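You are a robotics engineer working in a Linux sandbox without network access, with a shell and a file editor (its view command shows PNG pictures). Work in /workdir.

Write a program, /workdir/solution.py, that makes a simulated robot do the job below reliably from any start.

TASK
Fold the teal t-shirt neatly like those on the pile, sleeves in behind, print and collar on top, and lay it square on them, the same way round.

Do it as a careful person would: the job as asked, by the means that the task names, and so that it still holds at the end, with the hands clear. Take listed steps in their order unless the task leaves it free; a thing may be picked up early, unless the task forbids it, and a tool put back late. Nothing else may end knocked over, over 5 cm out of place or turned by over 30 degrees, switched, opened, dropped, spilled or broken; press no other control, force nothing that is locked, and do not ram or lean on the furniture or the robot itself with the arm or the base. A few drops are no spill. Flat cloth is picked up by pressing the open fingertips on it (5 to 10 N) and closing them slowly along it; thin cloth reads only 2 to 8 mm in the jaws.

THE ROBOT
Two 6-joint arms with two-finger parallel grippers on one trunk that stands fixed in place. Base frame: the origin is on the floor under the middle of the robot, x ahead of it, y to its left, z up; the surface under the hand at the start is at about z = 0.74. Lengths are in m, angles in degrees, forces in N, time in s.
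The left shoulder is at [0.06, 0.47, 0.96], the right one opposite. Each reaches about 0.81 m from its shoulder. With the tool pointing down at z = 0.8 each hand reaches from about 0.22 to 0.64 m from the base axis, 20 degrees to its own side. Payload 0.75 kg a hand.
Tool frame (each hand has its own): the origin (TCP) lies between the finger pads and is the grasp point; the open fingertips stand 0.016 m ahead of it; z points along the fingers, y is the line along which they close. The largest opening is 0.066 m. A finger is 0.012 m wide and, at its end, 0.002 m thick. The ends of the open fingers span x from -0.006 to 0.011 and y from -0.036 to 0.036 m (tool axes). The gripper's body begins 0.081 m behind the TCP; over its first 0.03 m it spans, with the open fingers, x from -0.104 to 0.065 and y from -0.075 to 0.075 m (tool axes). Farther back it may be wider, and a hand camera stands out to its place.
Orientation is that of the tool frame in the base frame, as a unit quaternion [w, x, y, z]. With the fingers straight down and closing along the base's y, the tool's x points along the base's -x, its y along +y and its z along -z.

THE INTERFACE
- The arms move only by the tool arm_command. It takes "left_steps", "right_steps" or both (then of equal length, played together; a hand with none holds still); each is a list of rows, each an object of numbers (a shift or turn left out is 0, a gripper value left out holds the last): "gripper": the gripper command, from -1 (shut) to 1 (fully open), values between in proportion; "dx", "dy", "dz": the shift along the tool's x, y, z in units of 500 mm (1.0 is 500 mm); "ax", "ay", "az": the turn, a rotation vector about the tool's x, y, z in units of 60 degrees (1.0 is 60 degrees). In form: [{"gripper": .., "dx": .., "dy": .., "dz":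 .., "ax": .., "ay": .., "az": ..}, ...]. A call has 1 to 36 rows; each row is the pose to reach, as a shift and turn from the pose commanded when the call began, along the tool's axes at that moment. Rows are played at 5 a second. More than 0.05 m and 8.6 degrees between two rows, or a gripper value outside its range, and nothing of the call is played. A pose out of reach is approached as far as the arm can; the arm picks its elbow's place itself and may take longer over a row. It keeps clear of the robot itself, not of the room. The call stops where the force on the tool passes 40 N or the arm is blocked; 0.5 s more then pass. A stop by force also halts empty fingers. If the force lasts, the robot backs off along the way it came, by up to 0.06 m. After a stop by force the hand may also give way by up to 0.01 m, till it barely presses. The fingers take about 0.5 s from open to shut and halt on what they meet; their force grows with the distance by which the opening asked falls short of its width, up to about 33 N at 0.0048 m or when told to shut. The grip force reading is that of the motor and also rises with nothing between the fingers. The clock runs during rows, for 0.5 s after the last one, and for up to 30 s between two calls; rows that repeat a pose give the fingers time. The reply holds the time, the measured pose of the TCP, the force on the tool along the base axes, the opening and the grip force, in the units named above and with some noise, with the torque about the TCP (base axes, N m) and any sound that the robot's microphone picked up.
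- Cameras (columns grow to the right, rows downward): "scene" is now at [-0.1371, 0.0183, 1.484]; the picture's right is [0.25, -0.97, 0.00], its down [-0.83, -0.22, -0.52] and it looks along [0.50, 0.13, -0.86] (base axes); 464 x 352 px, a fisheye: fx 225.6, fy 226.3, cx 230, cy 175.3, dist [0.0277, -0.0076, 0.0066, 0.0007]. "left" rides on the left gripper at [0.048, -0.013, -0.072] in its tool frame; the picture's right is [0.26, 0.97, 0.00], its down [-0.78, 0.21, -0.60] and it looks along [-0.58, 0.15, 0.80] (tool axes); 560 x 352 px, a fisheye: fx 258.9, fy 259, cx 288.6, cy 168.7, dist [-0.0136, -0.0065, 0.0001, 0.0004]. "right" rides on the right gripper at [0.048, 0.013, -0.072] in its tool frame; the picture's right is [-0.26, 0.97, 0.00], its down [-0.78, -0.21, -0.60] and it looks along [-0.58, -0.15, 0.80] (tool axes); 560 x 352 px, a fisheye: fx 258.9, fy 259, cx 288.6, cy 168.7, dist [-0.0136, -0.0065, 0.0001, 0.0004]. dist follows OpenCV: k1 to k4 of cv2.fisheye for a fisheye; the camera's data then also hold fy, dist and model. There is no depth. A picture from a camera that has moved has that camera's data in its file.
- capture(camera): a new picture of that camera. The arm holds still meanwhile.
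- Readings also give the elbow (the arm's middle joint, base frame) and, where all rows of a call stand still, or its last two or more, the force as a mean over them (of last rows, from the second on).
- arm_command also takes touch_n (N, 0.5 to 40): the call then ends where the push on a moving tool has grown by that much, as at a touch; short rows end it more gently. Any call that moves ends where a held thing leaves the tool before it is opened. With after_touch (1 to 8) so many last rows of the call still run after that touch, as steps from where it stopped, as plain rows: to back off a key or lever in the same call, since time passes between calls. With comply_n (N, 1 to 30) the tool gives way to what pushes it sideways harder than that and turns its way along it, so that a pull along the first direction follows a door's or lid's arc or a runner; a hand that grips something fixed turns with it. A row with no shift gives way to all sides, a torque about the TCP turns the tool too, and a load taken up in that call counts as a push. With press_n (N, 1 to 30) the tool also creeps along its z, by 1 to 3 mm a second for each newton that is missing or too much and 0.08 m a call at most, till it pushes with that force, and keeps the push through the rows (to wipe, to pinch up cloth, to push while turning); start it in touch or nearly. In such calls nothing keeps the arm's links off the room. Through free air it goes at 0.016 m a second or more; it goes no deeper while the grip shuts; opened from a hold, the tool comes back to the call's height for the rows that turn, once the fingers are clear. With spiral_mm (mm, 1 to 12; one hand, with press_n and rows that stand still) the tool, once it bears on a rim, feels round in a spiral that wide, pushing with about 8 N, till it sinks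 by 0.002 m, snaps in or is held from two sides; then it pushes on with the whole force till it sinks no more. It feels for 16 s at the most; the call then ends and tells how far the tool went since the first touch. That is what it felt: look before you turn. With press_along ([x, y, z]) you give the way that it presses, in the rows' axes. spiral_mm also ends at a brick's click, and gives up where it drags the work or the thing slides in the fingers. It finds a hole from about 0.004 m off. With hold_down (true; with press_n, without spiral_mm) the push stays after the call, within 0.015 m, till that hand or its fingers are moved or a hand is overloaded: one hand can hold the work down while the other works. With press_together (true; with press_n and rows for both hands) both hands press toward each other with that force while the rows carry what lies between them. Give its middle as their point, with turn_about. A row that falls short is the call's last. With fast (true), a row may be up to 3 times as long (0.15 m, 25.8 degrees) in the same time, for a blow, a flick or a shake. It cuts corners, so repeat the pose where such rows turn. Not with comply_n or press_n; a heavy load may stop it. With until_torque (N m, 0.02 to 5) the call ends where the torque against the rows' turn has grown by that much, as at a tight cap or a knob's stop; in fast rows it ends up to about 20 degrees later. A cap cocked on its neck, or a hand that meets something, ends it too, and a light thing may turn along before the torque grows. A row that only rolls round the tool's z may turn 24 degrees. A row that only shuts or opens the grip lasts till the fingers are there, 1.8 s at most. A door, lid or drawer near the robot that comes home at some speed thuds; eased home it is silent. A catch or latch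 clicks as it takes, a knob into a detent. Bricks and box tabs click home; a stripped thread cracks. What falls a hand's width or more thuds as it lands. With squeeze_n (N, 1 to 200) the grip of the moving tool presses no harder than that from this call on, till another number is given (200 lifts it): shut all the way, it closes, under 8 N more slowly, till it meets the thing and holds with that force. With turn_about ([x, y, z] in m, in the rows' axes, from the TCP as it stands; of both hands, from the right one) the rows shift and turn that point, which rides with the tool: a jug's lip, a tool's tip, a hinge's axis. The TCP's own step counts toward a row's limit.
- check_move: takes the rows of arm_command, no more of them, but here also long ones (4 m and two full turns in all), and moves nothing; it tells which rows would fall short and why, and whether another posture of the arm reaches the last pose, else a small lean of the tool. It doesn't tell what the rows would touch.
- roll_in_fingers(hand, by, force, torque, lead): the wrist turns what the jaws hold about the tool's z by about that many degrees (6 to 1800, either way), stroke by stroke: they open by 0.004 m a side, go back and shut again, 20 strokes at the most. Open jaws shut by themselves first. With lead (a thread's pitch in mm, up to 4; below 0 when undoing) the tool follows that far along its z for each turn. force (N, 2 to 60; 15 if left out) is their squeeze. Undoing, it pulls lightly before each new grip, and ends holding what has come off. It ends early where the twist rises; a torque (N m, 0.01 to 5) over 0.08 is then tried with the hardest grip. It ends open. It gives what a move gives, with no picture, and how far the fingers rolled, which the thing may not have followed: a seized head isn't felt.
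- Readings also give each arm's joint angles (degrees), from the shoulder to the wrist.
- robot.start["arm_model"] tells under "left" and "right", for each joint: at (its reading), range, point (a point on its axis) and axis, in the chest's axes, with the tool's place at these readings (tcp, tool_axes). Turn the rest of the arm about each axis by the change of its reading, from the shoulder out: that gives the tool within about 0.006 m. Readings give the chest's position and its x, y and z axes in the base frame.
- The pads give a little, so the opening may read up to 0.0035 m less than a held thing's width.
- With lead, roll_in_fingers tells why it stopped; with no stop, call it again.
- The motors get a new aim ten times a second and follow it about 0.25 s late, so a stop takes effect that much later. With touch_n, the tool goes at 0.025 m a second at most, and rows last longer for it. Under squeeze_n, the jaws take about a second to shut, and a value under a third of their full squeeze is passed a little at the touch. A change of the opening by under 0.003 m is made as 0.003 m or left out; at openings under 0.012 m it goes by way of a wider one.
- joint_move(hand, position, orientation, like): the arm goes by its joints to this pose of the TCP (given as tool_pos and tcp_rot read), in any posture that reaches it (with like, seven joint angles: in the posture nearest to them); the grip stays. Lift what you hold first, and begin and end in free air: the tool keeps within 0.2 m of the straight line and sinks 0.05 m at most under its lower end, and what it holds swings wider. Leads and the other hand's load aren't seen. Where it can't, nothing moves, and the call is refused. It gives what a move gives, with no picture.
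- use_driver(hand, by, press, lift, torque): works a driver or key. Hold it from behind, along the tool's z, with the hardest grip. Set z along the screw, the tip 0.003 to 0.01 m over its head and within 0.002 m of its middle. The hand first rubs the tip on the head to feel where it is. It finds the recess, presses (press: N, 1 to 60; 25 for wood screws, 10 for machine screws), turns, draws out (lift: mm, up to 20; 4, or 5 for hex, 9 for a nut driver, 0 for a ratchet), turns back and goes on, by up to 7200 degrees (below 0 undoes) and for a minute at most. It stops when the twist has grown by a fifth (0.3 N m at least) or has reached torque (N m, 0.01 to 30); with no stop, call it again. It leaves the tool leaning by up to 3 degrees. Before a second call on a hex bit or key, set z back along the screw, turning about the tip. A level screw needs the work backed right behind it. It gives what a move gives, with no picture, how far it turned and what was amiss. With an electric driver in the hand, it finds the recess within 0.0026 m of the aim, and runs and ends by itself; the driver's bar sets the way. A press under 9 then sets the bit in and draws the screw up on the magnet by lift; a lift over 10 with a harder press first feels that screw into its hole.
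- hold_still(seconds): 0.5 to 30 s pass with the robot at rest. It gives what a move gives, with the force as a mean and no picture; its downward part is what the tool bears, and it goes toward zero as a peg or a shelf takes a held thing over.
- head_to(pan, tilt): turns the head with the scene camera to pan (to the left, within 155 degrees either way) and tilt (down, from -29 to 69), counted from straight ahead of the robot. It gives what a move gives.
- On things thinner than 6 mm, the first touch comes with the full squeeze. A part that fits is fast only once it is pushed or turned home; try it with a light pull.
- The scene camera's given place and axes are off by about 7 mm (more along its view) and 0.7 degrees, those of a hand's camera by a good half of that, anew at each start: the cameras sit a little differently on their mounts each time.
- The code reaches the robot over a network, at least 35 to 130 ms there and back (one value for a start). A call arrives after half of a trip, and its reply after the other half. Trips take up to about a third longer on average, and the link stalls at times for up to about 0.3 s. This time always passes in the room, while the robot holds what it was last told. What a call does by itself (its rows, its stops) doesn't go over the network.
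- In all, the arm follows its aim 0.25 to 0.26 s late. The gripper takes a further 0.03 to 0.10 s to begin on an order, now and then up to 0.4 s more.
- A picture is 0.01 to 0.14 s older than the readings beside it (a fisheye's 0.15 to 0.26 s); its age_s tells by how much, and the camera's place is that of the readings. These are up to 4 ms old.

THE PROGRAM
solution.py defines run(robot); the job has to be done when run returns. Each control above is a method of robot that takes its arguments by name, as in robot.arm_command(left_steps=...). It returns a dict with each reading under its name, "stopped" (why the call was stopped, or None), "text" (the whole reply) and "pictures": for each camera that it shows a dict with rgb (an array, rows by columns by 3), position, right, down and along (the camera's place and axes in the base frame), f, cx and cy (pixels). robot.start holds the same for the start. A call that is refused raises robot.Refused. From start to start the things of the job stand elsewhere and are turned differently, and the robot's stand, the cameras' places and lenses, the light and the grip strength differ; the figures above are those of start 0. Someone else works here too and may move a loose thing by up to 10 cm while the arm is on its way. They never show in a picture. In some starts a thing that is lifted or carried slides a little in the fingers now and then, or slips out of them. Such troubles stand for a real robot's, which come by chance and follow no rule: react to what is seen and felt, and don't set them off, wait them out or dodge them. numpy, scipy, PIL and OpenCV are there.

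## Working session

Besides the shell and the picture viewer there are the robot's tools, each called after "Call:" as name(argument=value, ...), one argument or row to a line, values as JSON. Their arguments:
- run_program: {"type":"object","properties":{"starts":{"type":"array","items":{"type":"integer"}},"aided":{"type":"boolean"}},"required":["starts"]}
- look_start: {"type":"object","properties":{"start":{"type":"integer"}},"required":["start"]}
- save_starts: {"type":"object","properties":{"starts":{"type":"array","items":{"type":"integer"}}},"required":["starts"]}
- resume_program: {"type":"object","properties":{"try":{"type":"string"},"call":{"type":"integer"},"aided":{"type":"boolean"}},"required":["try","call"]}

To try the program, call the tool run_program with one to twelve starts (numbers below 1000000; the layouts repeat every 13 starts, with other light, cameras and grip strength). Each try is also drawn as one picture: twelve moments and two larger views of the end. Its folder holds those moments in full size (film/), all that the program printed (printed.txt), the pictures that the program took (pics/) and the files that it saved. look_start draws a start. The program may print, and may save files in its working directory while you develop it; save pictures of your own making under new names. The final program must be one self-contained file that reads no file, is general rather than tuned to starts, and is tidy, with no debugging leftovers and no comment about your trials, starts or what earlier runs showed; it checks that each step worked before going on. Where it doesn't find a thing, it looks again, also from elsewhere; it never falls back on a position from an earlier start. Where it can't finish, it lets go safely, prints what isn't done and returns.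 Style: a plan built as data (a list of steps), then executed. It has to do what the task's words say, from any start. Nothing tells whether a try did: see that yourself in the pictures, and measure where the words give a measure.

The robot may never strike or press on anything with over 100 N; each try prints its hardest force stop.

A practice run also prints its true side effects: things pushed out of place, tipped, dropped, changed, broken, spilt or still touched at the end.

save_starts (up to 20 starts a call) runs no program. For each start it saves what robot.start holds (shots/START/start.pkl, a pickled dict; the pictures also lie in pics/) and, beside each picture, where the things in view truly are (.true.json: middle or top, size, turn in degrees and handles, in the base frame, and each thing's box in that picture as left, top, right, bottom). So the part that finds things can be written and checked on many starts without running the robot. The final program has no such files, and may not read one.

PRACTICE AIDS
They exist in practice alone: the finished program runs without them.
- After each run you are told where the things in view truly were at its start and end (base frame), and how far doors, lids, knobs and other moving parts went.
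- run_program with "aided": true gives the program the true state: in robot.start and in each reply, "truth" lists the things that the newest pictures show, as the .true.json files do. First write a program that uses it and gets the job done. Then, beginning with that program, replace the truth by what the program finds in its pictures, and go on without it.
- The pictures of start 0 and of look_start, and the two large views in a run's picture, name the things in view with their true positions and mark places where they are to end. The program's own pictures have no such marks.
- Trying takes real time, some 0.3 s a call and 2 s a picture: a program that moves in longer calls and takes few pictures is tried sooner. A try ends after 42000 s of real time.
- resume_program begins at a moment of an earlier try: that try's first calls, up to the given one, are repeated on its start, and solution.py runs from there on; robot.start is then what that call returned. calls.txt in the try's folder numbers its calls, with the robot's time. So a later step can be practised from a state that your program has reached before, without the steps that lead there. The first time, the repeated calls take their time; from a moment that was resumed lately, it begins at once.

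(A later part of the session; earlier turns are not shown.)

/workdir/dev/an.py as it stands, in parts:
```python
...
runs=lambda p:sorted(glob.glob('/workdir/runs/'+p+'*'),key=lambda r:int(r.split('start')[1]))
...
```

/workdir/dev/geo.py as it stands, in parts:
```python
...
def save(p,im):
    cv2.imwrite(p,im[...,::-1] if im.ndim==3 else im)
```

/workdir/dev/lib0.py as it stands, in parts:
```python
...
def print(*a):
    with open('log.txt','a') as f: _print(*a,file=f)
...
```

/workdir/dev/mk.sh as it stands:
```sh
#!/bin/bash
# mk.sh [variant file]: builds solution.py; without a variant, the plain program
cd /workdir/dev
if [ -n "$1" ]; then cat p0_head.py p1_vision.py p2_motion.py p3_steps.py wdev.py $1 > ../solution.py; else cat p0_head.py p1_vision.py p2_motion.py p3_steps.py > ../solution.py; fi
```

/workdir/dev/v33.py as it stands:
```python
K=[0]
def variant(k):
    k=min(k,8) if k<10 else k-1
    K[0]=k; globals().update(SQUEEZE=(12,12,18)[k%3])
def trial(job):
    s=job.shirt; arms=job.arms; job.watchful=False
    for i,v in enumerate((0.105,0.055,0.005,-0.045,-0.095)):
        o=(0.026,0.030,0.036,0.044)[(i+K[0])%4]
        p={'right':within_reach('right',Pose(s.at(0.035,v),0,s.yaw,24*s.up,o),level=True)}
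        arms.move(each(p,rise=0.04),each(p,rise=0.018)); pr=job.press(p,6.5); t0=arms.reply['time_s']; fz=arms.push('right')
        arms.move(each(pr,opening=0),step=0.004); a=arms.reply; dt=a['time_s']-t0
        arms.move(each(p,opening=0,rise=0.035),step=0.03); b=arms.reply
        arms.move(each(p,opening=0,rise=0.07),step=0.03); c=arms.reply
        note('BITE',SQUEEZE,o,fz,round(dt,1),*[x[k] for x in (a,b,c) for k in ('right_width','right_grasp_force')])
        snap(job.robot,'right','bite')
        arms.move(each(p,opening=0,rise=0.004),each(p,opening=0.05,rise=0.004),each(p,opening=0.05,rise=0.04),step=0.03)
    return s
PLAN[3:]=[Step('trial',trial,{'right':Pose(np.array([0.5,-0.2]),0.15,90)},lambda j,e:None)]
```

Call:
run_program(
  starts=[364,365,366,367,368,369,370,371,372,374,375,376],
  aided=true,
)

```text
start 364: the program ran to its end; ended at 77 s after 63 calls; force stops 0; side effects: none; picture: runs/033_start364/film.png
truly, at the start (base frame, m): teal t-shirt middle [0.423, 0.035, 0.742], its own corners (two of the hem, then the upper outer ends) [[0.192, 0.142, 0.742], [0.252, -0.153, 0.742], [0.567, -0.171, 0.743], [0.476, 0.28, 0.743]], the middle of its top edge [0.599, 0.07, 0.742], 100% lying open; folded teal t-shirt middle [0.344, -0.401, 0.791], turned -78.0 degrees; folded teal t-shirt middle [0.343, -0.392, 0.77], turned -76.0 degrees; folded teal t-shirt middle [0.34, -0.399, 0.75], turned -79.0 degrees
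truly, at the end (base frame, m): teal t-shirt middle [0.427, 0.011, 0.745], its own corners (two of the hem, then the upper outer ends) [[0.314, -0.182, 0.742], [0.502, -0.182, 0.749], [0.644, 0.055, 0.743], [0.214, 0.122, 0.742]], the middle of its top edge [0.448, 0.19, 0.742], 88% lying open; folded teal t-shirt middle [0.344, -0.401, 0.791], turned -78.0 degrees; folded teal t-shirt middle [0.343, -0.392, 0.77], turned -76.0 degrees; folded teal t-shirt middle [0.34, -0.399, 0.75], turned -79.0 degrees
The shirt lies folded on the pile.

start 365: the program ran to its end; ended at 71 s after 56 calls; force stops 0; side effects: none; picture: runs/033_start365/film.png
truly, at the start (base frame, m): teal t-shirt middle [0.453, 0.061, 0.742], its own corners (two of the hem, then the upper outer ends) [[0.244, 0.206, 0.742], [0.252, -0.095, 0.742], [0.56, -0.166, 0.743], [0.547, 0.294, 0.743]], the middle of its top edge [0.633, 0.066, 0.742], 100% lying open; folded teal t-shirt middle [0.348, -0.386, 0.791], turned -84.0 degrees; folded teal t-shirt middle [0.348, -0.378, 0.77], turned -83.0 degrees; folded teal t-shirt middle [0.343, -0.385, 0.75], turned -86.0 degrees
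truly, at the end (base frame, m): teal t-shirt middle [0.422, -0.001, 0.745], its own corners (two of the hem, then the upper outer ends) [[0.338, -0.194, 0.742], [0.496, -0.208, 0.753], [0.647, 0.062, 0.742], [0.205, 0.103, 0.743]], the middle of its top edge [0.436, 0.179, 0.742], 88% lying open; folded teal t-shirt middle [0.348, -0.386, 0.791], turned -84.0 degrees; folded teal t-shirt middle [0.348, -0.378, 0.77], turned -83.0 degrees; folded teal t-shirt middle [0.343, -0.385, 0.75], turned -86.0 degrees
The shirt lies folded on the pile.

start 366: the program ran to its end; ended at 74 s after 56 calls; force stops 0; side effects: none; picture: runs/033_start366/film.png
truly, at the start (base frame, m): teal t-shirt middle [0.423, 0.016, 0.742], its own corners (two of the hem, then the upper outer ends) [[0.241, 0.195, 0.742], [0.198, -0.103, 0.742], [0.49, -0.226, 0.743], [0.556, 0.23, 0.743]], the middle of its top edge [0.601, -0.01, 0.742], 100% lying open; folded teal t-shirt middle [0.357, -0.362, 0.791], turned -79.0 degrees; folded teal t-shirt middle [0.357, -0.353, 0.77], turned -77.0 degrees; folded teal t-shirt middle [0.353, -0.361, 0.75], turned -80.0 degrees
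truly, at the end (base frame, m): teal t-shirt middle [0.437, -0.003, 0.745], its own corners (two of the hem, then the upper outer ends) [[0.344, -0.199, 0.742], [0.522, -0.196, 0.749], [0.661, 0.065, 0.744], [0.219, 0.095, 0.742]], the middle of its top edge [0.447, 0.179, 0.742], 89% lying open; folded teal t-shirt middle [0.357, -0.362, 0.791], turned -79.0 degrees; folded teal t-shirt middle [0.357, -0.353, 0.77], turned -77.0 degrees; folded teal t-shirt middle [0.353, -0.361, 0.75], turned -80.0 degrees
The shirt lies folded on the pile.

start 367: the program ran to its end; ended at 77 s after 57 calls; force stops 0; side effects: none; picture: runs/033_start367/film.png
truly, at the start (base frame, m): teal t-shirt middle [0.474, -0.041, 0.742], its own corners (two of the hem, then the upper outer ends) [[0.275, 0.117, 0.742], [0.263, -0.184, 0.742], [0.566, -0.275, 0.743], [0.583, 0.185, 0.743]], the middle of its top edge [0.654, -0.048, 0.742], 100% lying open; folded teal t-shirt middle [0.453, -0.484, 0.791], turned -112.0 degrees; folded teal t-shirt middle [0.453, -0.48, 0.77], turned -111.0 degrees
truly, at the end (base frame, m): teal t-shirt middle [0.44, -0.004, 0.743], its own corners (two of the hem, then the upper outer ends) [[0.302, -0.199, 0.742], [0.574, -0.194, 0.75], [0.665, 0.063, 0.741], [0.227, 0.106, 0.723]], the middle of its top edge [0.451, 0.176, 0.742], 97% lying open; folded teal t-shirt middle [0.453, -0.484, 0.791], turned -112.0 degrees; folded teal t-shirt middle [0.453, -0.48, 0.77], turned -111.0 degrees; folded teal t-shirt middle [0.445, -0.484, 0.75], turned -114.0 degrees
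The shirt lies folded on the pile.

start 368: the program ran to its end; ended at 73 s after 55 calls; force stops 0; side effects: none; picture: runs/033_start368/film.png
truly, at the start (base frame, m): teal t-shirt middle [0.495, -0.087, 0.742], its own corners (two of the hem, then the upper outer ends) [[0.26, 0.01, 0.742], [0.332, -0.282, 0.742], [0.648, -0.286, 0.743], [0.538, 0.161, 0.743]], the middle of its top edge [0.67, -0.044, 0.742], 100% lying open; folded teal t-shirt middle [0.367, -0.467, 0.791], turned -102.0 degrees; folded teal t-shirt middle [0.367, -0.462, 0.77], turned -101.0 degrees; folded teal t-shirt middle [0.36, -0.467, 0.75], turned -104.0 degrees
truly, at the end (base frame, m): teal t-shirt middle [0.428, 0.01, 0.744], its own corners (two of the hem, then the upper outer ends) [[0.299, -0.185, 0.743], [0.537, -0.189, 0.749], [0.648, 0.076, 0.741], [0.208, 0.107, 0.742]], the middle of its top edge [0.436, 0.192, 0.742], 93% lying open; folded teal t-shirt middle [0.367, -0.467, 0.791], turned -102.0 degrees; folded teal t-shirt middle [0.367, -0.462, 0.77], turned -101.0 degrees; folded teal t-shirt middle [0.36, -0.467, 0.75], turned -104.0 degrees
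The shirt lies folded on the pile.

start 369: the program ran to its end; ended at 71 s after 58 calls; force stops 0; side effects: none; picture: runs/033_start369/film.png
truly, at the start (base frame, m): teal t-shirt middle [0.484, 0.015, 0.742], its own corners (two of the hem, then the upper outer ends) [[0.344, 0.227, 0.742], [0.24, -0.056, 0.743], [0.5, -0.235, 0.743], [0.658, 0.197, 0.743]], the middle of its top edge [0.654, -0.047, 0.742], 100% lying open; folded teal t-shirt middle [0.38, -0.409, 0.791], turned -60.0 degrees; folded teal t-shirt middle [0.376, -0.408, 0.77], turned -59.0 degrees; folded teal t-shirt middle [0.375, -0.414, 0.75], turned -61.0 degrees
truly, at the end (base frame, m): teal t-shirt middle [0.436, -0.014, 0.745], its own corners (two of the hem, then the upper outer ends) [[0.345, -0.211, 0.742], [0.511, -0.218, 0.752], [0.66, 0.048, 0.741], [0.221, 0.084, 0.743]], the middle of its top edge [0.449, 0.166, 0.742], 88% lying open; folded teal t-shirt middle [0.38, -0.409, 0.791], turned -60.0 degrees; folded teal t-shirt middle [0.376, -0.408, 0.77], turned -59.0 degrees; folded teal t-shirt middle [0.375, -0.414, 0.75], turned -61.0 degrees
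The shirt lies folded on the pile.

start 370: the program ran to its end; ended at 84 s after 62 calls; force stops 0; side effects: none; picture: runs/033_start370/film.png
truly, at the start (base frame, m): teal t-shirt middle [0.426, -0.061, 0.742], its own corners (two of the hem, then the upper outer ends) [[0.225, 0.095, 0.742], [0.216, -0.206, 0.742], [0.52, -0.294, 0.743], [0.534, 0.166, 0.743]], the middle of its top edge [0.606, -0.067, 0.742], 100% lying open; folded teal t-shirt middle [0.365, -0.437, 0.791], turned -110.0 degrees; folded teal t-shirt middle [0.365, -0.433, 0.77], turned -109.0 degrees; folded teal t-shirt middle [0.357, -0.437, 0.75], turned -111.0 degrees
truly, at the end (base frame, m): teal t-shirt middle [0.434, 0.019, 0.744], its own corners (two of the hem, then the upper outer ends) [[0.323, -0.178, 0.743], [0.54, -0.186, 0.742], [0.657, 0.081, 0.741], [0.215, 0.123, 0.743]], the middle of its top edge [0.446, 0.2, 0.742], 93% lying open; folded teal t-shirt middle [0.365, -0.437, 0.791], turned -110.0 degrees; folded teal t-shirt middle [0.365, -0.433, 0.77], turned -109.0 degrees; folded teal t-shirt middle [0.357, -0.437, 0.75], turned -111.0 degrees
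The shirt lies folded on the pile.

start 371: the program ran to its end; ended at 76 s after 57 calls; force stops 0; side effects: none; picture: runs/033_start371/film.png
truly, at the start (base frame, m): teal t-shirt middle [0.441, -0.047, 0.742], its own corners (two of the hem, then the upper outer ends) [[0.215, 0.069, 0.742], [0.262, -0.228, 0.742], [0.577, -0.259, 0.743], [0.504, 0.196, 0.743]], the middle of its top edge [0.619, -0.019, 0.742], 100% lying open; folded teal t-shirt middle [0.346, -0.446, 0.791], turned -72.0 degrees; folded teal t-shirt middle [0.344, -0.437, 0.77], turned -71.0 degrees; folded teal t-shirt middle [0.341, -0.445, 0.75], turned -73.0 degrees
truly, at the end (base frame, m): teal t-shirt middle [0.454, 0.01, 0.745], its own corners (two of the hem, then the upper outer ends) [[0.35, -0.176, 0.742], [0.518, -0.185, 0.754], [0.684, 0.066, 0.742], [0.239, 0.126, 0.743]], the middle of its top edge [0.475, 0.187, 0.742], 90% lying open; folded teal t-shirt middle [0.346, -0.446, 0.791], turned -72.0 degrees; folded teal t-shirt middle [0.344, -0.437, 0.77], turned -71.0 degrees; folded teal t-shirt middle [0.341, -0.445, 0.75], turned -73.0 degrees
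The shirt lies folded on the pile.

start 372: the program ran to its end; ended at 78 s after 61 calls; force stops 0; side effects: none; picture: runs/033_start372/film.png
truly, at the start (base frame, m): teal t-shirt middle [0.433, -0.077, 0.742], its own corners (two of the hem, then the upper outer ends) [[0.211, 0.048, 0.742], [0.247, -0.251, 0.742], [0.561, -0.293, 0.743], [0.505, 0.164, 0.743]], the middle of its top edge [0.612, -0.055, 0.742], 100% lying open; folded teal t-shirt middle [0.363, -0.419, 0.791], turned -71.0 degrees; folded teal t-shirt middle [0.361, -0.41, 0.77], turned -70.0 degrees; folded teal t-shirt middle [0.358, -0.418, 0.75], turned -72.0 degrees
truly, at the end (base frame, m): teal t-shirt middle [0.458, 0.003, 0.745], its own corners (two of the hem, then the upper outer ends) [[0.361, -0.2, 0.744], [0.556, -0.198, 0.742], [0.679, 0.078, 0.741], [0.238, 0.092, 0.743]], the middle of its top edge [0.461, 0.186, 0.742], 89% lying open; folded teal t-shirt middle [0.363, -0.419, 0.791], turned -71.0 degrees; folded teal t-shirt middle [0.361, -0.41, 0.77], turned -70.0 degrees; folded teal t-shirt middle [0.358, -0.418, 0.75], turned -72.0 degrees
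The shirt lies folded on the pile.

start 374: the program ran to its end; ended at 74 s after 56 calls; force stops 0; side effects: none; picture: runs/033_start374/film.png
truly, at the start (base frame, m): teal t-shirt middle [0.428, 0.04, 0.742], its own corners (two of the hem, then the upper outer ends) [[0.189, 0.127, 0.742], [0.275, -0.162, 0.742], [0.591, -0.152, 0.743], [0.46, 0.29, 0.743]], the middle of its top edge [0.601, 0.092, 0.742], 100% lying open; folded teal t-shirt middle [0.351, -0.337, 0.791], turned -114.0 degrees; folded teal t-shirt middle [0.35, -0.333, 0.77], turned -113.0 degrees; folded teal t-shirt middle [0.342, -0.337, 0.75], turned -116.0 degrees
truly, at the end (base frame, m): teal t-shirt middle [0.442, 0.0, 0.745], its own corners (two of the hem, then the upper outer ends) [[0.324, -0.19, 0.742], [0.521, -0.212, 0.743], [0.669, 0.042, 0.741], [0.233, 0.118, 0.742]], the middle of its top edge [0.468, 0.179, 0.742], 89% lying open; folded teal t-shirt middle [0.351, -0.337, 0.791], turned -114.0 degrees; folded teal t-shirt middle [0.35, -0.333, 0.77], turned -113.0 degrees; folded teal t-shirt middle [0.342, -0.337, 0.75], turned -116.0 degrees
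The shirt lies folded on the pile.

start 375: the program ran to its end; ended at 81 s after 55 calls; force stops 0; side effects: none; picture: runs/033_start375/film.png
truly, at the start (base frame, m): teal t-shirt middle [0.502, -0.089, 0.742], its own corners (two of the hem, then the upper outer ends) [[0.292, 0.056, 0.742], [0.301, -0.245, 0.742], [0.609, -0.316, 0.743], [0.596, 0.144, 0.743]], the middle of its top edge [0.682, -0.084, 0.742], 100% lying open; folded teal t-shirt middle [0.517, -0.494, 0.791], turned -90.0 degrees; folded teal t-shirt middle [0.518, -0.49, 0.77], turned -89.0 degrees; folded teal t-shirt middle [0.513, -0.496, 0.75], turned -92.0 degrees
truly, at the end (base frame, m): teal t-shirt middle [0.446, 0.009, 0.745], its own corners (two of the hem, then the upper outer ends) [[0.349, -0.177, 0.742], [0.53, -0.198, 0.748], [0.671, 0.052, 0.742], [0.236, 0.125, 0.739]], the middle of its top edge [0.471, 0.188, 0.742], 88% lying open; folded teal t-shirt middle [0.517, -0.494, 0.791], turned -90.0 degrees; folded teal t-shirt middle [0.518, -0.49, 0.77], turned -89.0 degrees; folded teal t-shirt middle [0.513, -0.496, 0.75], turned -92.0 degrees
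The shirt lies folded on the pile.

start 376: the program ran to its end; ended at 80 s after 59 calls; force stops 0; side effects: none; picture: runs/033_start376/film.png
truly, at the start (base frame, m): teal t-shirt middle [0.401, 0.07, 0.742], its own corners (two of the hem, then the upper outer ends) [[0.198, 0.224, 0.742], [0.194, -0.077, 0.742], [0.498, -0.162, 0.743], [0.505, 0.298, 0.743]], the middle of its top edge [0.581, 0.067, 0.742], 100% lying open; folded teal t-shirt middle [0.337, -0.327, 0.791], turned -72.0 degrees; folded teal t-shirt middle [0.335, -0.318, 0.77], turned -71.0 degrees; folded teal t-shirt middle [0.332, -0.326, 0.75], turned -73.0 degrees
truly, at the end (base frame, m): teal t-shirt middle [0.437, 0.004, 0.744], its own corners (two of the hem, then the upper outer ends) [[0.323, -0.199, 0.742], [0.542, -0.188, 0.748], [0.654, 0.078, 0.743], [0.211, 0.095, 0.743]], the middle of its top edge [0.437, 0.184, 0.742], 93% lying open; folded teal t-shirt middle [0.337, -0.327, 0.791], turned -72.0 degrees; folded teal t-shirt middle [0.335, -0.318, 0.77], turned -71.0 degrees; folded teal t-shirt middle [0.332, -0.326, 0.75], turned -73.0 degrees; ink tub middle [0.77, -0.53, 0.796], turned -78.0 degrees
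The shirt lies folded on the pile.
```

```bash
cd /workdir/dev; ./mk.sh; python3 - <<'E'
from an import *
from PIL import Image,ImageDraw
c=Image.new('RGB',(1700,6*220)); 
for j,r in enumerate(runs('033')):
    B=[l.split()[1:] for l in open(r+'/log.txt') if l.startswith('BITE')]; fs=sorted(glob.glob(r+'/pics/*_right.png'))[1:]
    print(r[-3:],'sq',B[0][0],' | '.join(f"o{float(b[1])*1e3:.0f} {b[3]}s "+' '.join(f"{float(b[i])*1e3:.1f}/{float(b[i+1]):.0f}" for i in (4,6,8)) for b in B))
    for i,(b,f) in enumerate(zip(B,fs)):
        im=Image.open(f).crop((232,0,342,140)).resize((170,216),Image.BICUBIC); im=im.point(lambda v:min(255,int(v*1.35)))
        ImageDraw.Draw(im).text((2,200),f"{r[-3:]} o{float(b[1])*1e3:.0f} {float(b[6])*1e3:.1f}/{float(b[7]):.0f}",fill=(255,255,0)); c.paste(im,(170*(i+5*(j%2)),220*(j//2)))
c.save('t.png')
E
```

```text
364 sq 12 o26 1.8s 2.7/22 3.3/12 3.3/12 | o30 2.4s 2.1/12 2.1/12 2.1/12 | o36 2.0s 2.1/22 2.1/11 2.1/12 | o44 3.2s 3.3/11 3.3/12 3.3/12 | o26 1.6s 0.0/4 0.0/4 0.0/3
365 sq 12 o30 2.8s 2.4/14 2.4/14 2.4/14 | o36 2.9s 3.4/13 3.4/13 3.4/12 | o44 3.3s 3.4/14 3.4/14 3.4/13 | o26 2.0s 0.0/17 0.0/17 0.0/17 | o30 1.8s 0.0/21 0.0/21 0.0/21
366 sq 18 o36 1.8s 3.8/18 3.8/17 3.8/18 | o44 2.0s 1.9/26 2.1/16 2.1/16 | o26 1.7s 2.5/26 2.7/16 2.7/16 | o30 1.8s 1.9/26 2.1/16 2.1/16 | o36 2.4s 0.0/7 0.0/8 0.0/8
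367 sq 12 o44 4.2s 3.4/14 3.4/14 3.4/14 | o26 2.2s 1.6/21 1.4/21 1.6/20 | o30 3.1s 2.8/15 2.6/14 2.6/15 | o36 3.0s 3.5/15 3.5/14 3.5/13 | o44 4.2s 2.3/15 2.3/13 2.3/14
368 sq 12 o26 2.0s 3.1/30 3.7/14 3.7/14 | o30 2.3s 3.7/12 3.7/13 3.7/12 | o36 3.0s 2.2/12 2.2/13 2.2/12 | o44 3.4s 3.4/12 3.4/12 3.4/12 | o26 2.2s 0.0/2 0.0/0 0.0/0
369 sq 18 o30 1.6s 2.7/26 3.0/16 3.0/16 | o36 1.8s 3.3/26 3.3/16 3.3/16 | o44 3.2s 3.3/16 3.3/16 3.3/16 | o26 1.3s 1.2/26 1.5/16 1.5/16 | o30 1.6s 0.0/5 0.0/6 0.0/5
370 sq 12 o36 3.4s 3.4/14 3.4/14 3.4/14 | o44 4.1s 3.4/14 3.4/14 3.4/14 | o26 2.7s 2.2/14 2.2/14 2.2/14 | o30 2.4s 2.1/18 2.1/18 2.1/18 | o36 2.6s 0.0/23 0.0/23 0.0/22
371 sq 12 o44 3.6s 4.2/14 4.2/14 4.2/14 | o26 2.2s 2.3/15 2.1/15 2.1/15 | o30 3.3s 4.0/14 4.0/13 4.0/14 | o36 3.5s 2.3/13 2.3/13 2.3/13 | o44 4.0s 0.0/26 0.0/26 0.0/26
372 sq 18 o26 2.1s 0.0/26 0.0/25 0.0/26 | o30 2.5s 3.1/17 3.1/18 3.1/18 | o36 2.8s 3.6/18 3.6/17 3.6/18 | o44 2.9s 2.1/17 2.1/17 2.1/17 | o26 1.9s 0.0/17 0.0/17 0.0/17
374 sq 12 o30 2.4s 3.4/33 4.0/13 4.0/13 | o36 3.5s 4.0/14 4.0/14 4.0/13 | o44 3.4s 3.4/13 3.4/13 3.4/13 | o26 2.2s 1.5/15 1.5/15 1.5/15 | o30 2.2s 0.0/1 0.0/0 0.0/0
375 sq 12 o36 2.9s 4.1/12 4.1/11 4.1/12 | o44 3.5s 3.3/13 3.3/12 3.3/12 | o26 2.5s 2.6/13 2.6/12 2.6/12 | o30 2.8s 2.2/12 2.2/12 2.2/12 | o36 3.2s 0.0/4 0.0/0 0.0/0
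376 sq 18 o44 2.7s 3.2/17 3.2/16 3.2/17 | o26 2.2s 2.2/17 2.2/17 2.2/16 | o30 2.4s 2.2/17 2.2/17 2.2/17 | o36 2.6s 2.2/17 2.2/16 2.2/16 | o44 5.6s 0.6/1 0.3/0 0.3/0
```

View /workdir/dev/t.png

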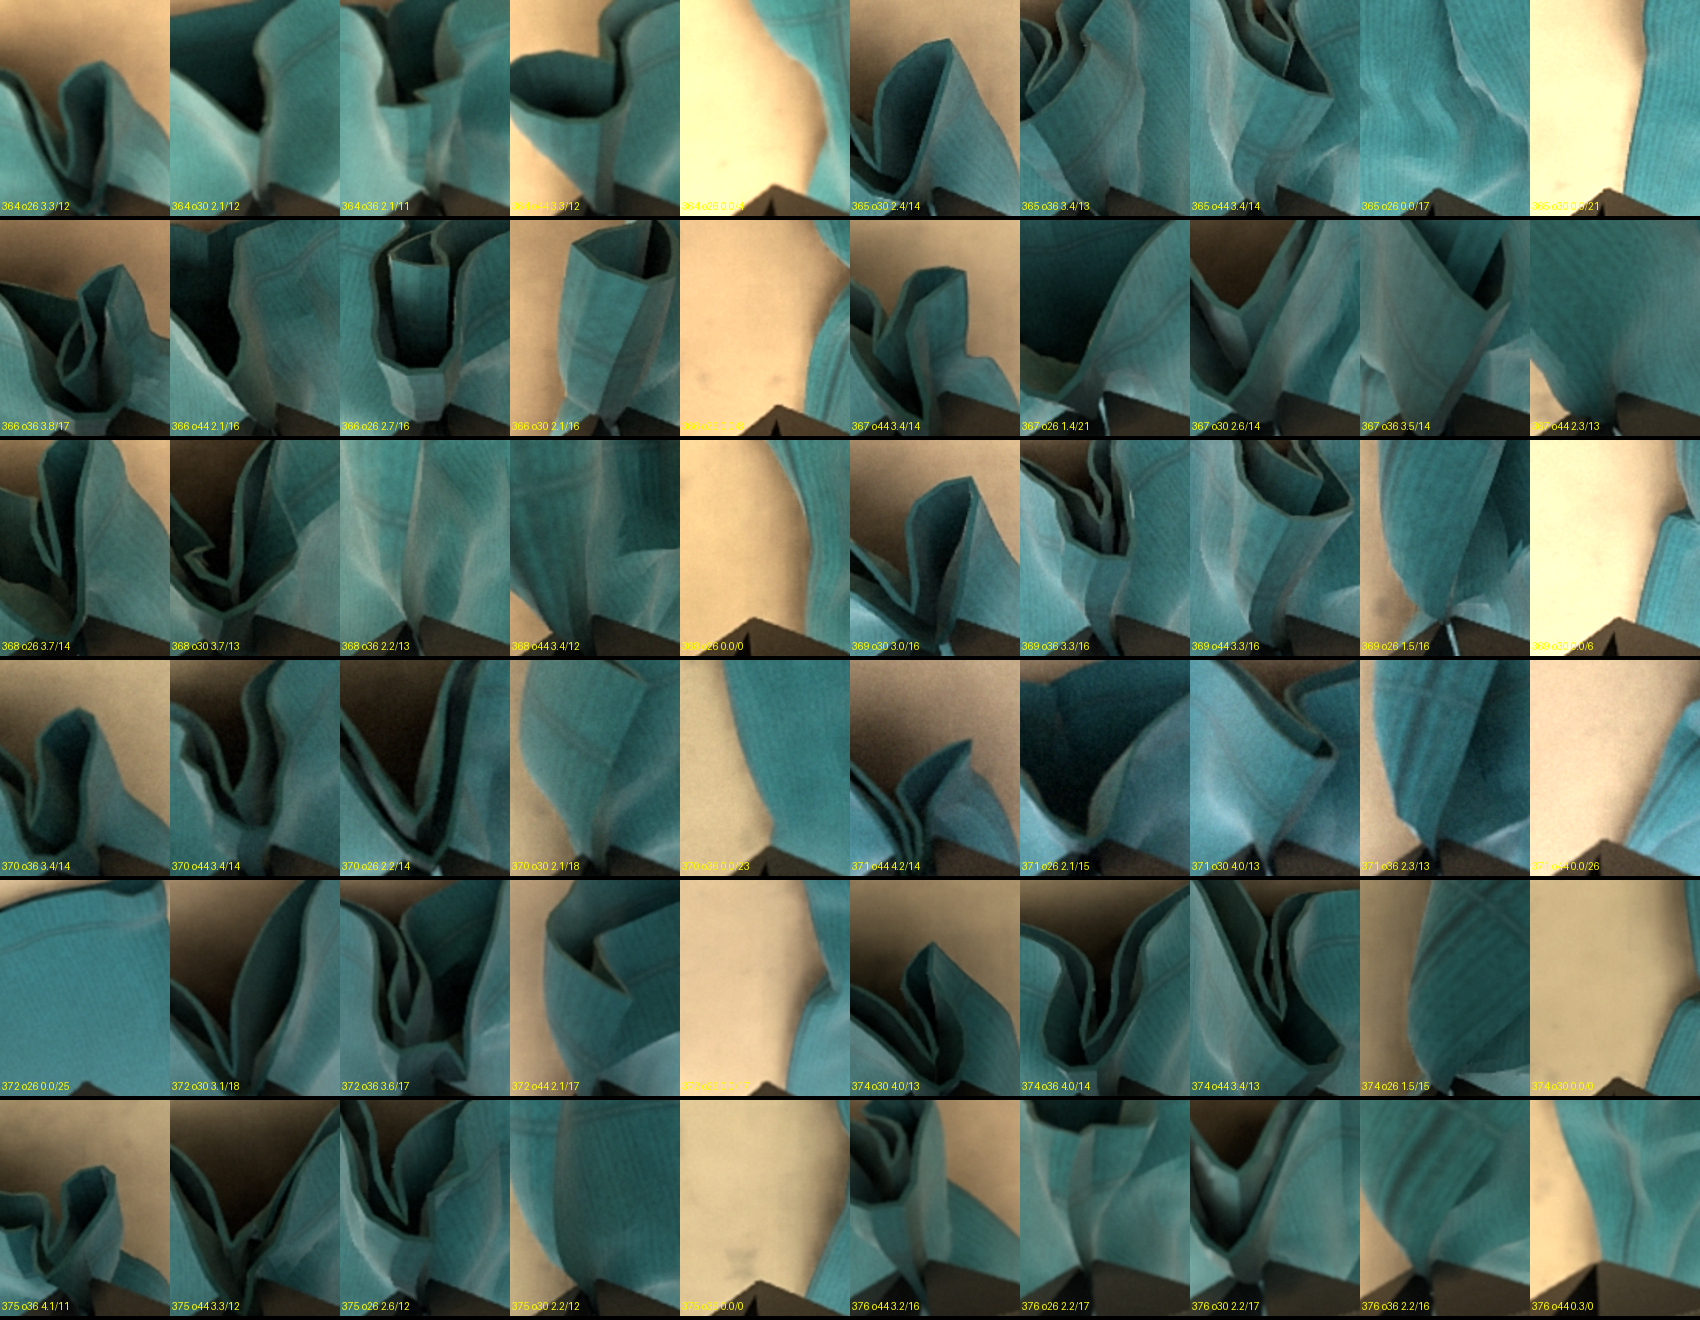

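```bash
cd /workdir/dev; cat mk.sh; wc -l p0_head.py p1_vision.py p2_motion.py p3_steps.py wdev.py; cat p0_head.py p2_motion.py
```

```text
#!/bin/bash
# mk.sh [variant file]: builds solution.py; without a variant, the plain program
cd /workdir/dev
if [ -n "$1" ]; then cat p0_head.py p1_vision.py p2_motion.py p3_steps.py wdev.py $1 > ../solution.py; else cat p0_head.py p1_vision.py p2_motion.py p3_steps.py > ../solution.py; fi
   62 p0_head.py
  299 p1_vision.py
  146 p2_motion.py
  500 p3_steps.py
   69 wdev.py
 1076 total
"""Fold a flat t-shirt, sleeves behind and print on top, and lay it square on the pile.

The shirt is slid sideways and laid over on its print, which folds the first side in. The second
side and then the upper half are folded over, so that print and collar come on top again, and
the packet is drawn by one corner up on to the pile. The head's camera checks every step.

Shirt coordinates: u runs from the hem to the collar, v to the left of that; metres, degrees.
"""
from contextlib import contextmanager, suppress
from copy import copy
from dataclasses import dataclass, replace
from typing import Callable

import cv2
import numpy as np
from scipy.ndimage import binary_fill_holes
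from scipy.optimize import least_squares
from scipy.spatial.transform import Rotation

TABLE_Z = 0.742
PILE_HEIGHT = 0.059
PACKET_HEIGHT = 0.022
SHIRT_LENGTH = 0.385
SHIRT_LEFT_HALF = ((0.0, 0.151), (0.228, 0.151), (0.220, 0.188), (0.304, 0.233),
                   (0.360, 0.120), (0.379, 0.070), (0.393, 0.050), (0.385, 0.030))
HEM_CORNER, SLEEVE_TIP = SHIRT_LEFT_HALF[0], SHIRT_LEFT_HALF[3]
HALF_WIDTH = 0.086
PRINT_U = 0.275
PRINT_SIZE = 0.14
# How far toward the collar, from the centre of the pile's outline, its middle and a shirt's print lie.
PILE_MIDDLE, PILE_PRINT = 0.012, -0.005


class Trouble(Exception):
    """A step did not go as planned."""


def heading(degrees):
    """Horizontal unit vector."""
    return np.array([np.cos(np.radians(degrees)), np.sin(np.radians(degrees))])


def bearing(vector):
    return np.degrees(np.arctan2(vector[1], vector[0]))


def unit(vector):
    return heading(bearing(vector))


def wrap(degrees):
    return (degrees + 180) % 360 - 180


def turn(vector):
    """Rotation matrix of a rotation vector in degrees."""
    return Rotation.from_rotvec(vector, degrees=True).as_matrix()


def turn_vector(matrix):
    return Rotation.from_matrix(matrix).as_rotvec(degrees=True)


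# ---------------------------------------------------------------- moving

HANDS = ("left", "right")
SHOULDERS = {"left": np.array([0.06, 0.47, 0.96]), "right": np.array([0.06, -0.47, 0.96])}
UPPER_ARM, FOREARM, WRIST_TO_TIP = 0.306, 0.300, 0.216
UPPER_ARM_LOWEST = np.radians(81)
FINGERS_DOWN = np.diag([-1.0, 1.0, -1.0])
TCP_TO_TIP = np.array([0.0025, 0.0, 0.016])
WIDE = 0.066
THICKEST_BITE = 0.014
SQUEEZE = 12
ARM_STIFFNESS = 1200


@dataclass(frozen=True)
class Pose:
    """The fingertips' middle, the lower one's height, and the hand's yaw, lean and opening.

    At yaw 0 the fingers close along y and the hand's camera is on the robot's side.
    The lean is a horizontal vector: its length in degrees, the way in which the fingers point.
    """
    place: np.ndarray
    height: float
    yaw: float
    lean: np.ndarray = (0.0, 0.0)
    opening: float = 0.04

    @property
    def axes(self):
        return turn([self.lean[1], -self.lean[0], 0]) @ turn([0, 0, self.yaw]) @ FINGERS_DOWN

    @property
    def tip(self):
        return np.append(self.place, TABLE_Z + self.height + abs(self.axes[2, 1]) * self.opening / 2)

    @property
    def tcp(self):
        return self.tip - self.axes @ TCP_TO_TIP

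    def but(self, shift=(0, 0), rise=0.0, tilt=(0, 0), **changes):
        """A copy that is shifted, raised, leant further, or has other fields."""
        moved = replace(self, place=np.add(self.place, shift), height=self.height + rise,
                        lean=np.add(self.lean, tilt))
        return replace(moved, **changes)

    def toward(self, other, share):
        return Pose(*(np.add(mine, share * np.subtract(theirs, mine))
                      for mine, theirs in zip(vars(self).values(), vars(other).values())))


def wrist(pose):
    return pose.tip - WRIST_TO_TIP * pose.axes[:, 2]


def reach_to_spare(hand, pose):
    """How much farther from its shoulder the wrist could go, horizontally."""
    x, y, z = wrist(pose) - SHOULDERS[hand]
    elbow_z = UPPER_ARM * np.cos(UPPER_ARM_LOWEST)
    if z > 2 * elbow_z:
        farthest = np.sqrt((UPPER_ARM + FOREARM - 0.002) ** 2 - z ** 2)
    else:
        farthest = UPPER_ARM * np.sin(UPPER_ARM_LOWEST) + np.sqrt(FOREARM ** 2 - (z - elbow_z) ** 2)
    return farthest - np.hypot(x, y)


def within_reach(hand, pose, level=False):
    """The pose, leant as little as keeps the arm from being stretched straight.

    With level, the fingertips stay level if they can, and more reach is kept in hand.
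    """
    away = unit(wrist(pose) - SHOULDERS[hand])
    along = heading(pose.yaw) * (heading(pose.yaw) @ away)
    for askew in (0, 0.15, 0.4, 1) if level else (1,):
        for degrees in range(0, 45, 2):
            leant = pose.but(tilt=degrees * unit(along + askew * (away - along)))
            if reach_to_spare(hand, leant) >= (0.021 if level else 0.013):
                return leant
    raise Trouble(f"a place is out of the {hand} hand's reach")


class Arms:
    """Moves the hands through poses and keeps track of what they were last told."""

    def __init__(self, robot):
        self.robot = robot
        self.reply = robot.start
        self.aim = {hand: self.measured(hand, near_yaw=0) for hand in HANDS}

    def measured(self, hand, near_yaw=None):
        w, x, y, z = self.reply[f"{hand}_tcp_rot"]
        axes = Rotation.from_quat([x, y, z, w]).as_matrix()
        tip = np.array(self.reply[f"{hand}_tool_pos"]) + axes @ TCP_TO_TIP
        lean = unit(axes[:, 2]) * np.degrees(np.arccos(min(-axes[2, 2], 1)))
        yaw = bearing(-(turn([-lean[1], lean[0], 0]) @ axes)[:, 0])
        near_yaw = self.aim[hand].yaw if near_yaw is None else near_yaw
        pose = Pose(tip[:2], 0.0, near_yaw + wrap(yaw - near_yaw), lean, self.reply[f"{hand}_width"])
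        return pose.but(height=tip[2] - pose.tip[2])

    def move(self, *stages, step=0.04):
        """Go through the stages, each a dict of poses by hand, by at most step metres a row."""
        last = {hand: self.aim[hand] for hand in stages[0]}
        rows = []
        for stage in stages:
            stage = {hand: within_reach(hand, pose) for hand, pose in stage.items()}
            count = 1
            for hand, pose in stage.items():
                angle = np.hypot(pose.yaw - last[hand].yaw, np.linalg.norm(pose.lean - last[hand].lean))
                count = max(count, np.linalg.norm(pose.tip - last[hand].tip) / step, angle / 7.5)
            count = int(np.ceil(count))
            rows += [{hand: last[hand].toward(pose, (i + 1) / count) for hand, pose in stage.items()}
                     for i in range(count)]
            last = stage
        for first in range(0, len(rows), 36):
            self.play(rows[first:first + 36])

    def play(self, rows):
        steps = {f"{hand}_steps": [self.row(hand, row[hand]) for row in rows] for hand in rows[0]}
        self.reply = self.robot.arm_command(**steps, squeeze_n=SQUEEZE)
        self.aim.update(rows[-1])
        short = [f"{key}: {value}" for key, value in self.reply.items() if "out of reach" in key]
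        if self.reply["stopped"] or short:
            for hand in rows[0]:
                pose = self.measured(hand)
                self.aim[hand] = pose if pose.opening > THICKEST_BITE else pose.but(opening=0)
            raise Trouble(self.reply["stopped"] or short[0])

    def row(self, hand, pose):
        axes = self.aim[hand].axes
        shift = axes.T @ (pose.tcp - self.aim[hand].tcp) / 0.5
        rotation = turn_vector(axes.T @ pose.axes) / 60
        gripper = np.clip(2 * pose.opening / WIDE - 1, -1, 1)
        return dict(zip(("dx", "dy", "dz", "ax", "ay", "az", "gripper"),
                        map(float, [*shift, *rotation, gripper])))

    def push(self, hand):
        return self.reply[f"{hand}_contact_force"][2]

    def width(self, hand):
        return self.reply[f"{hand}_width"]


def each(poses, **changes):
    """The same change to the pose of every hand."""
    return {hand: pose.but(**changes) for hand, pose in poses.items()}
```

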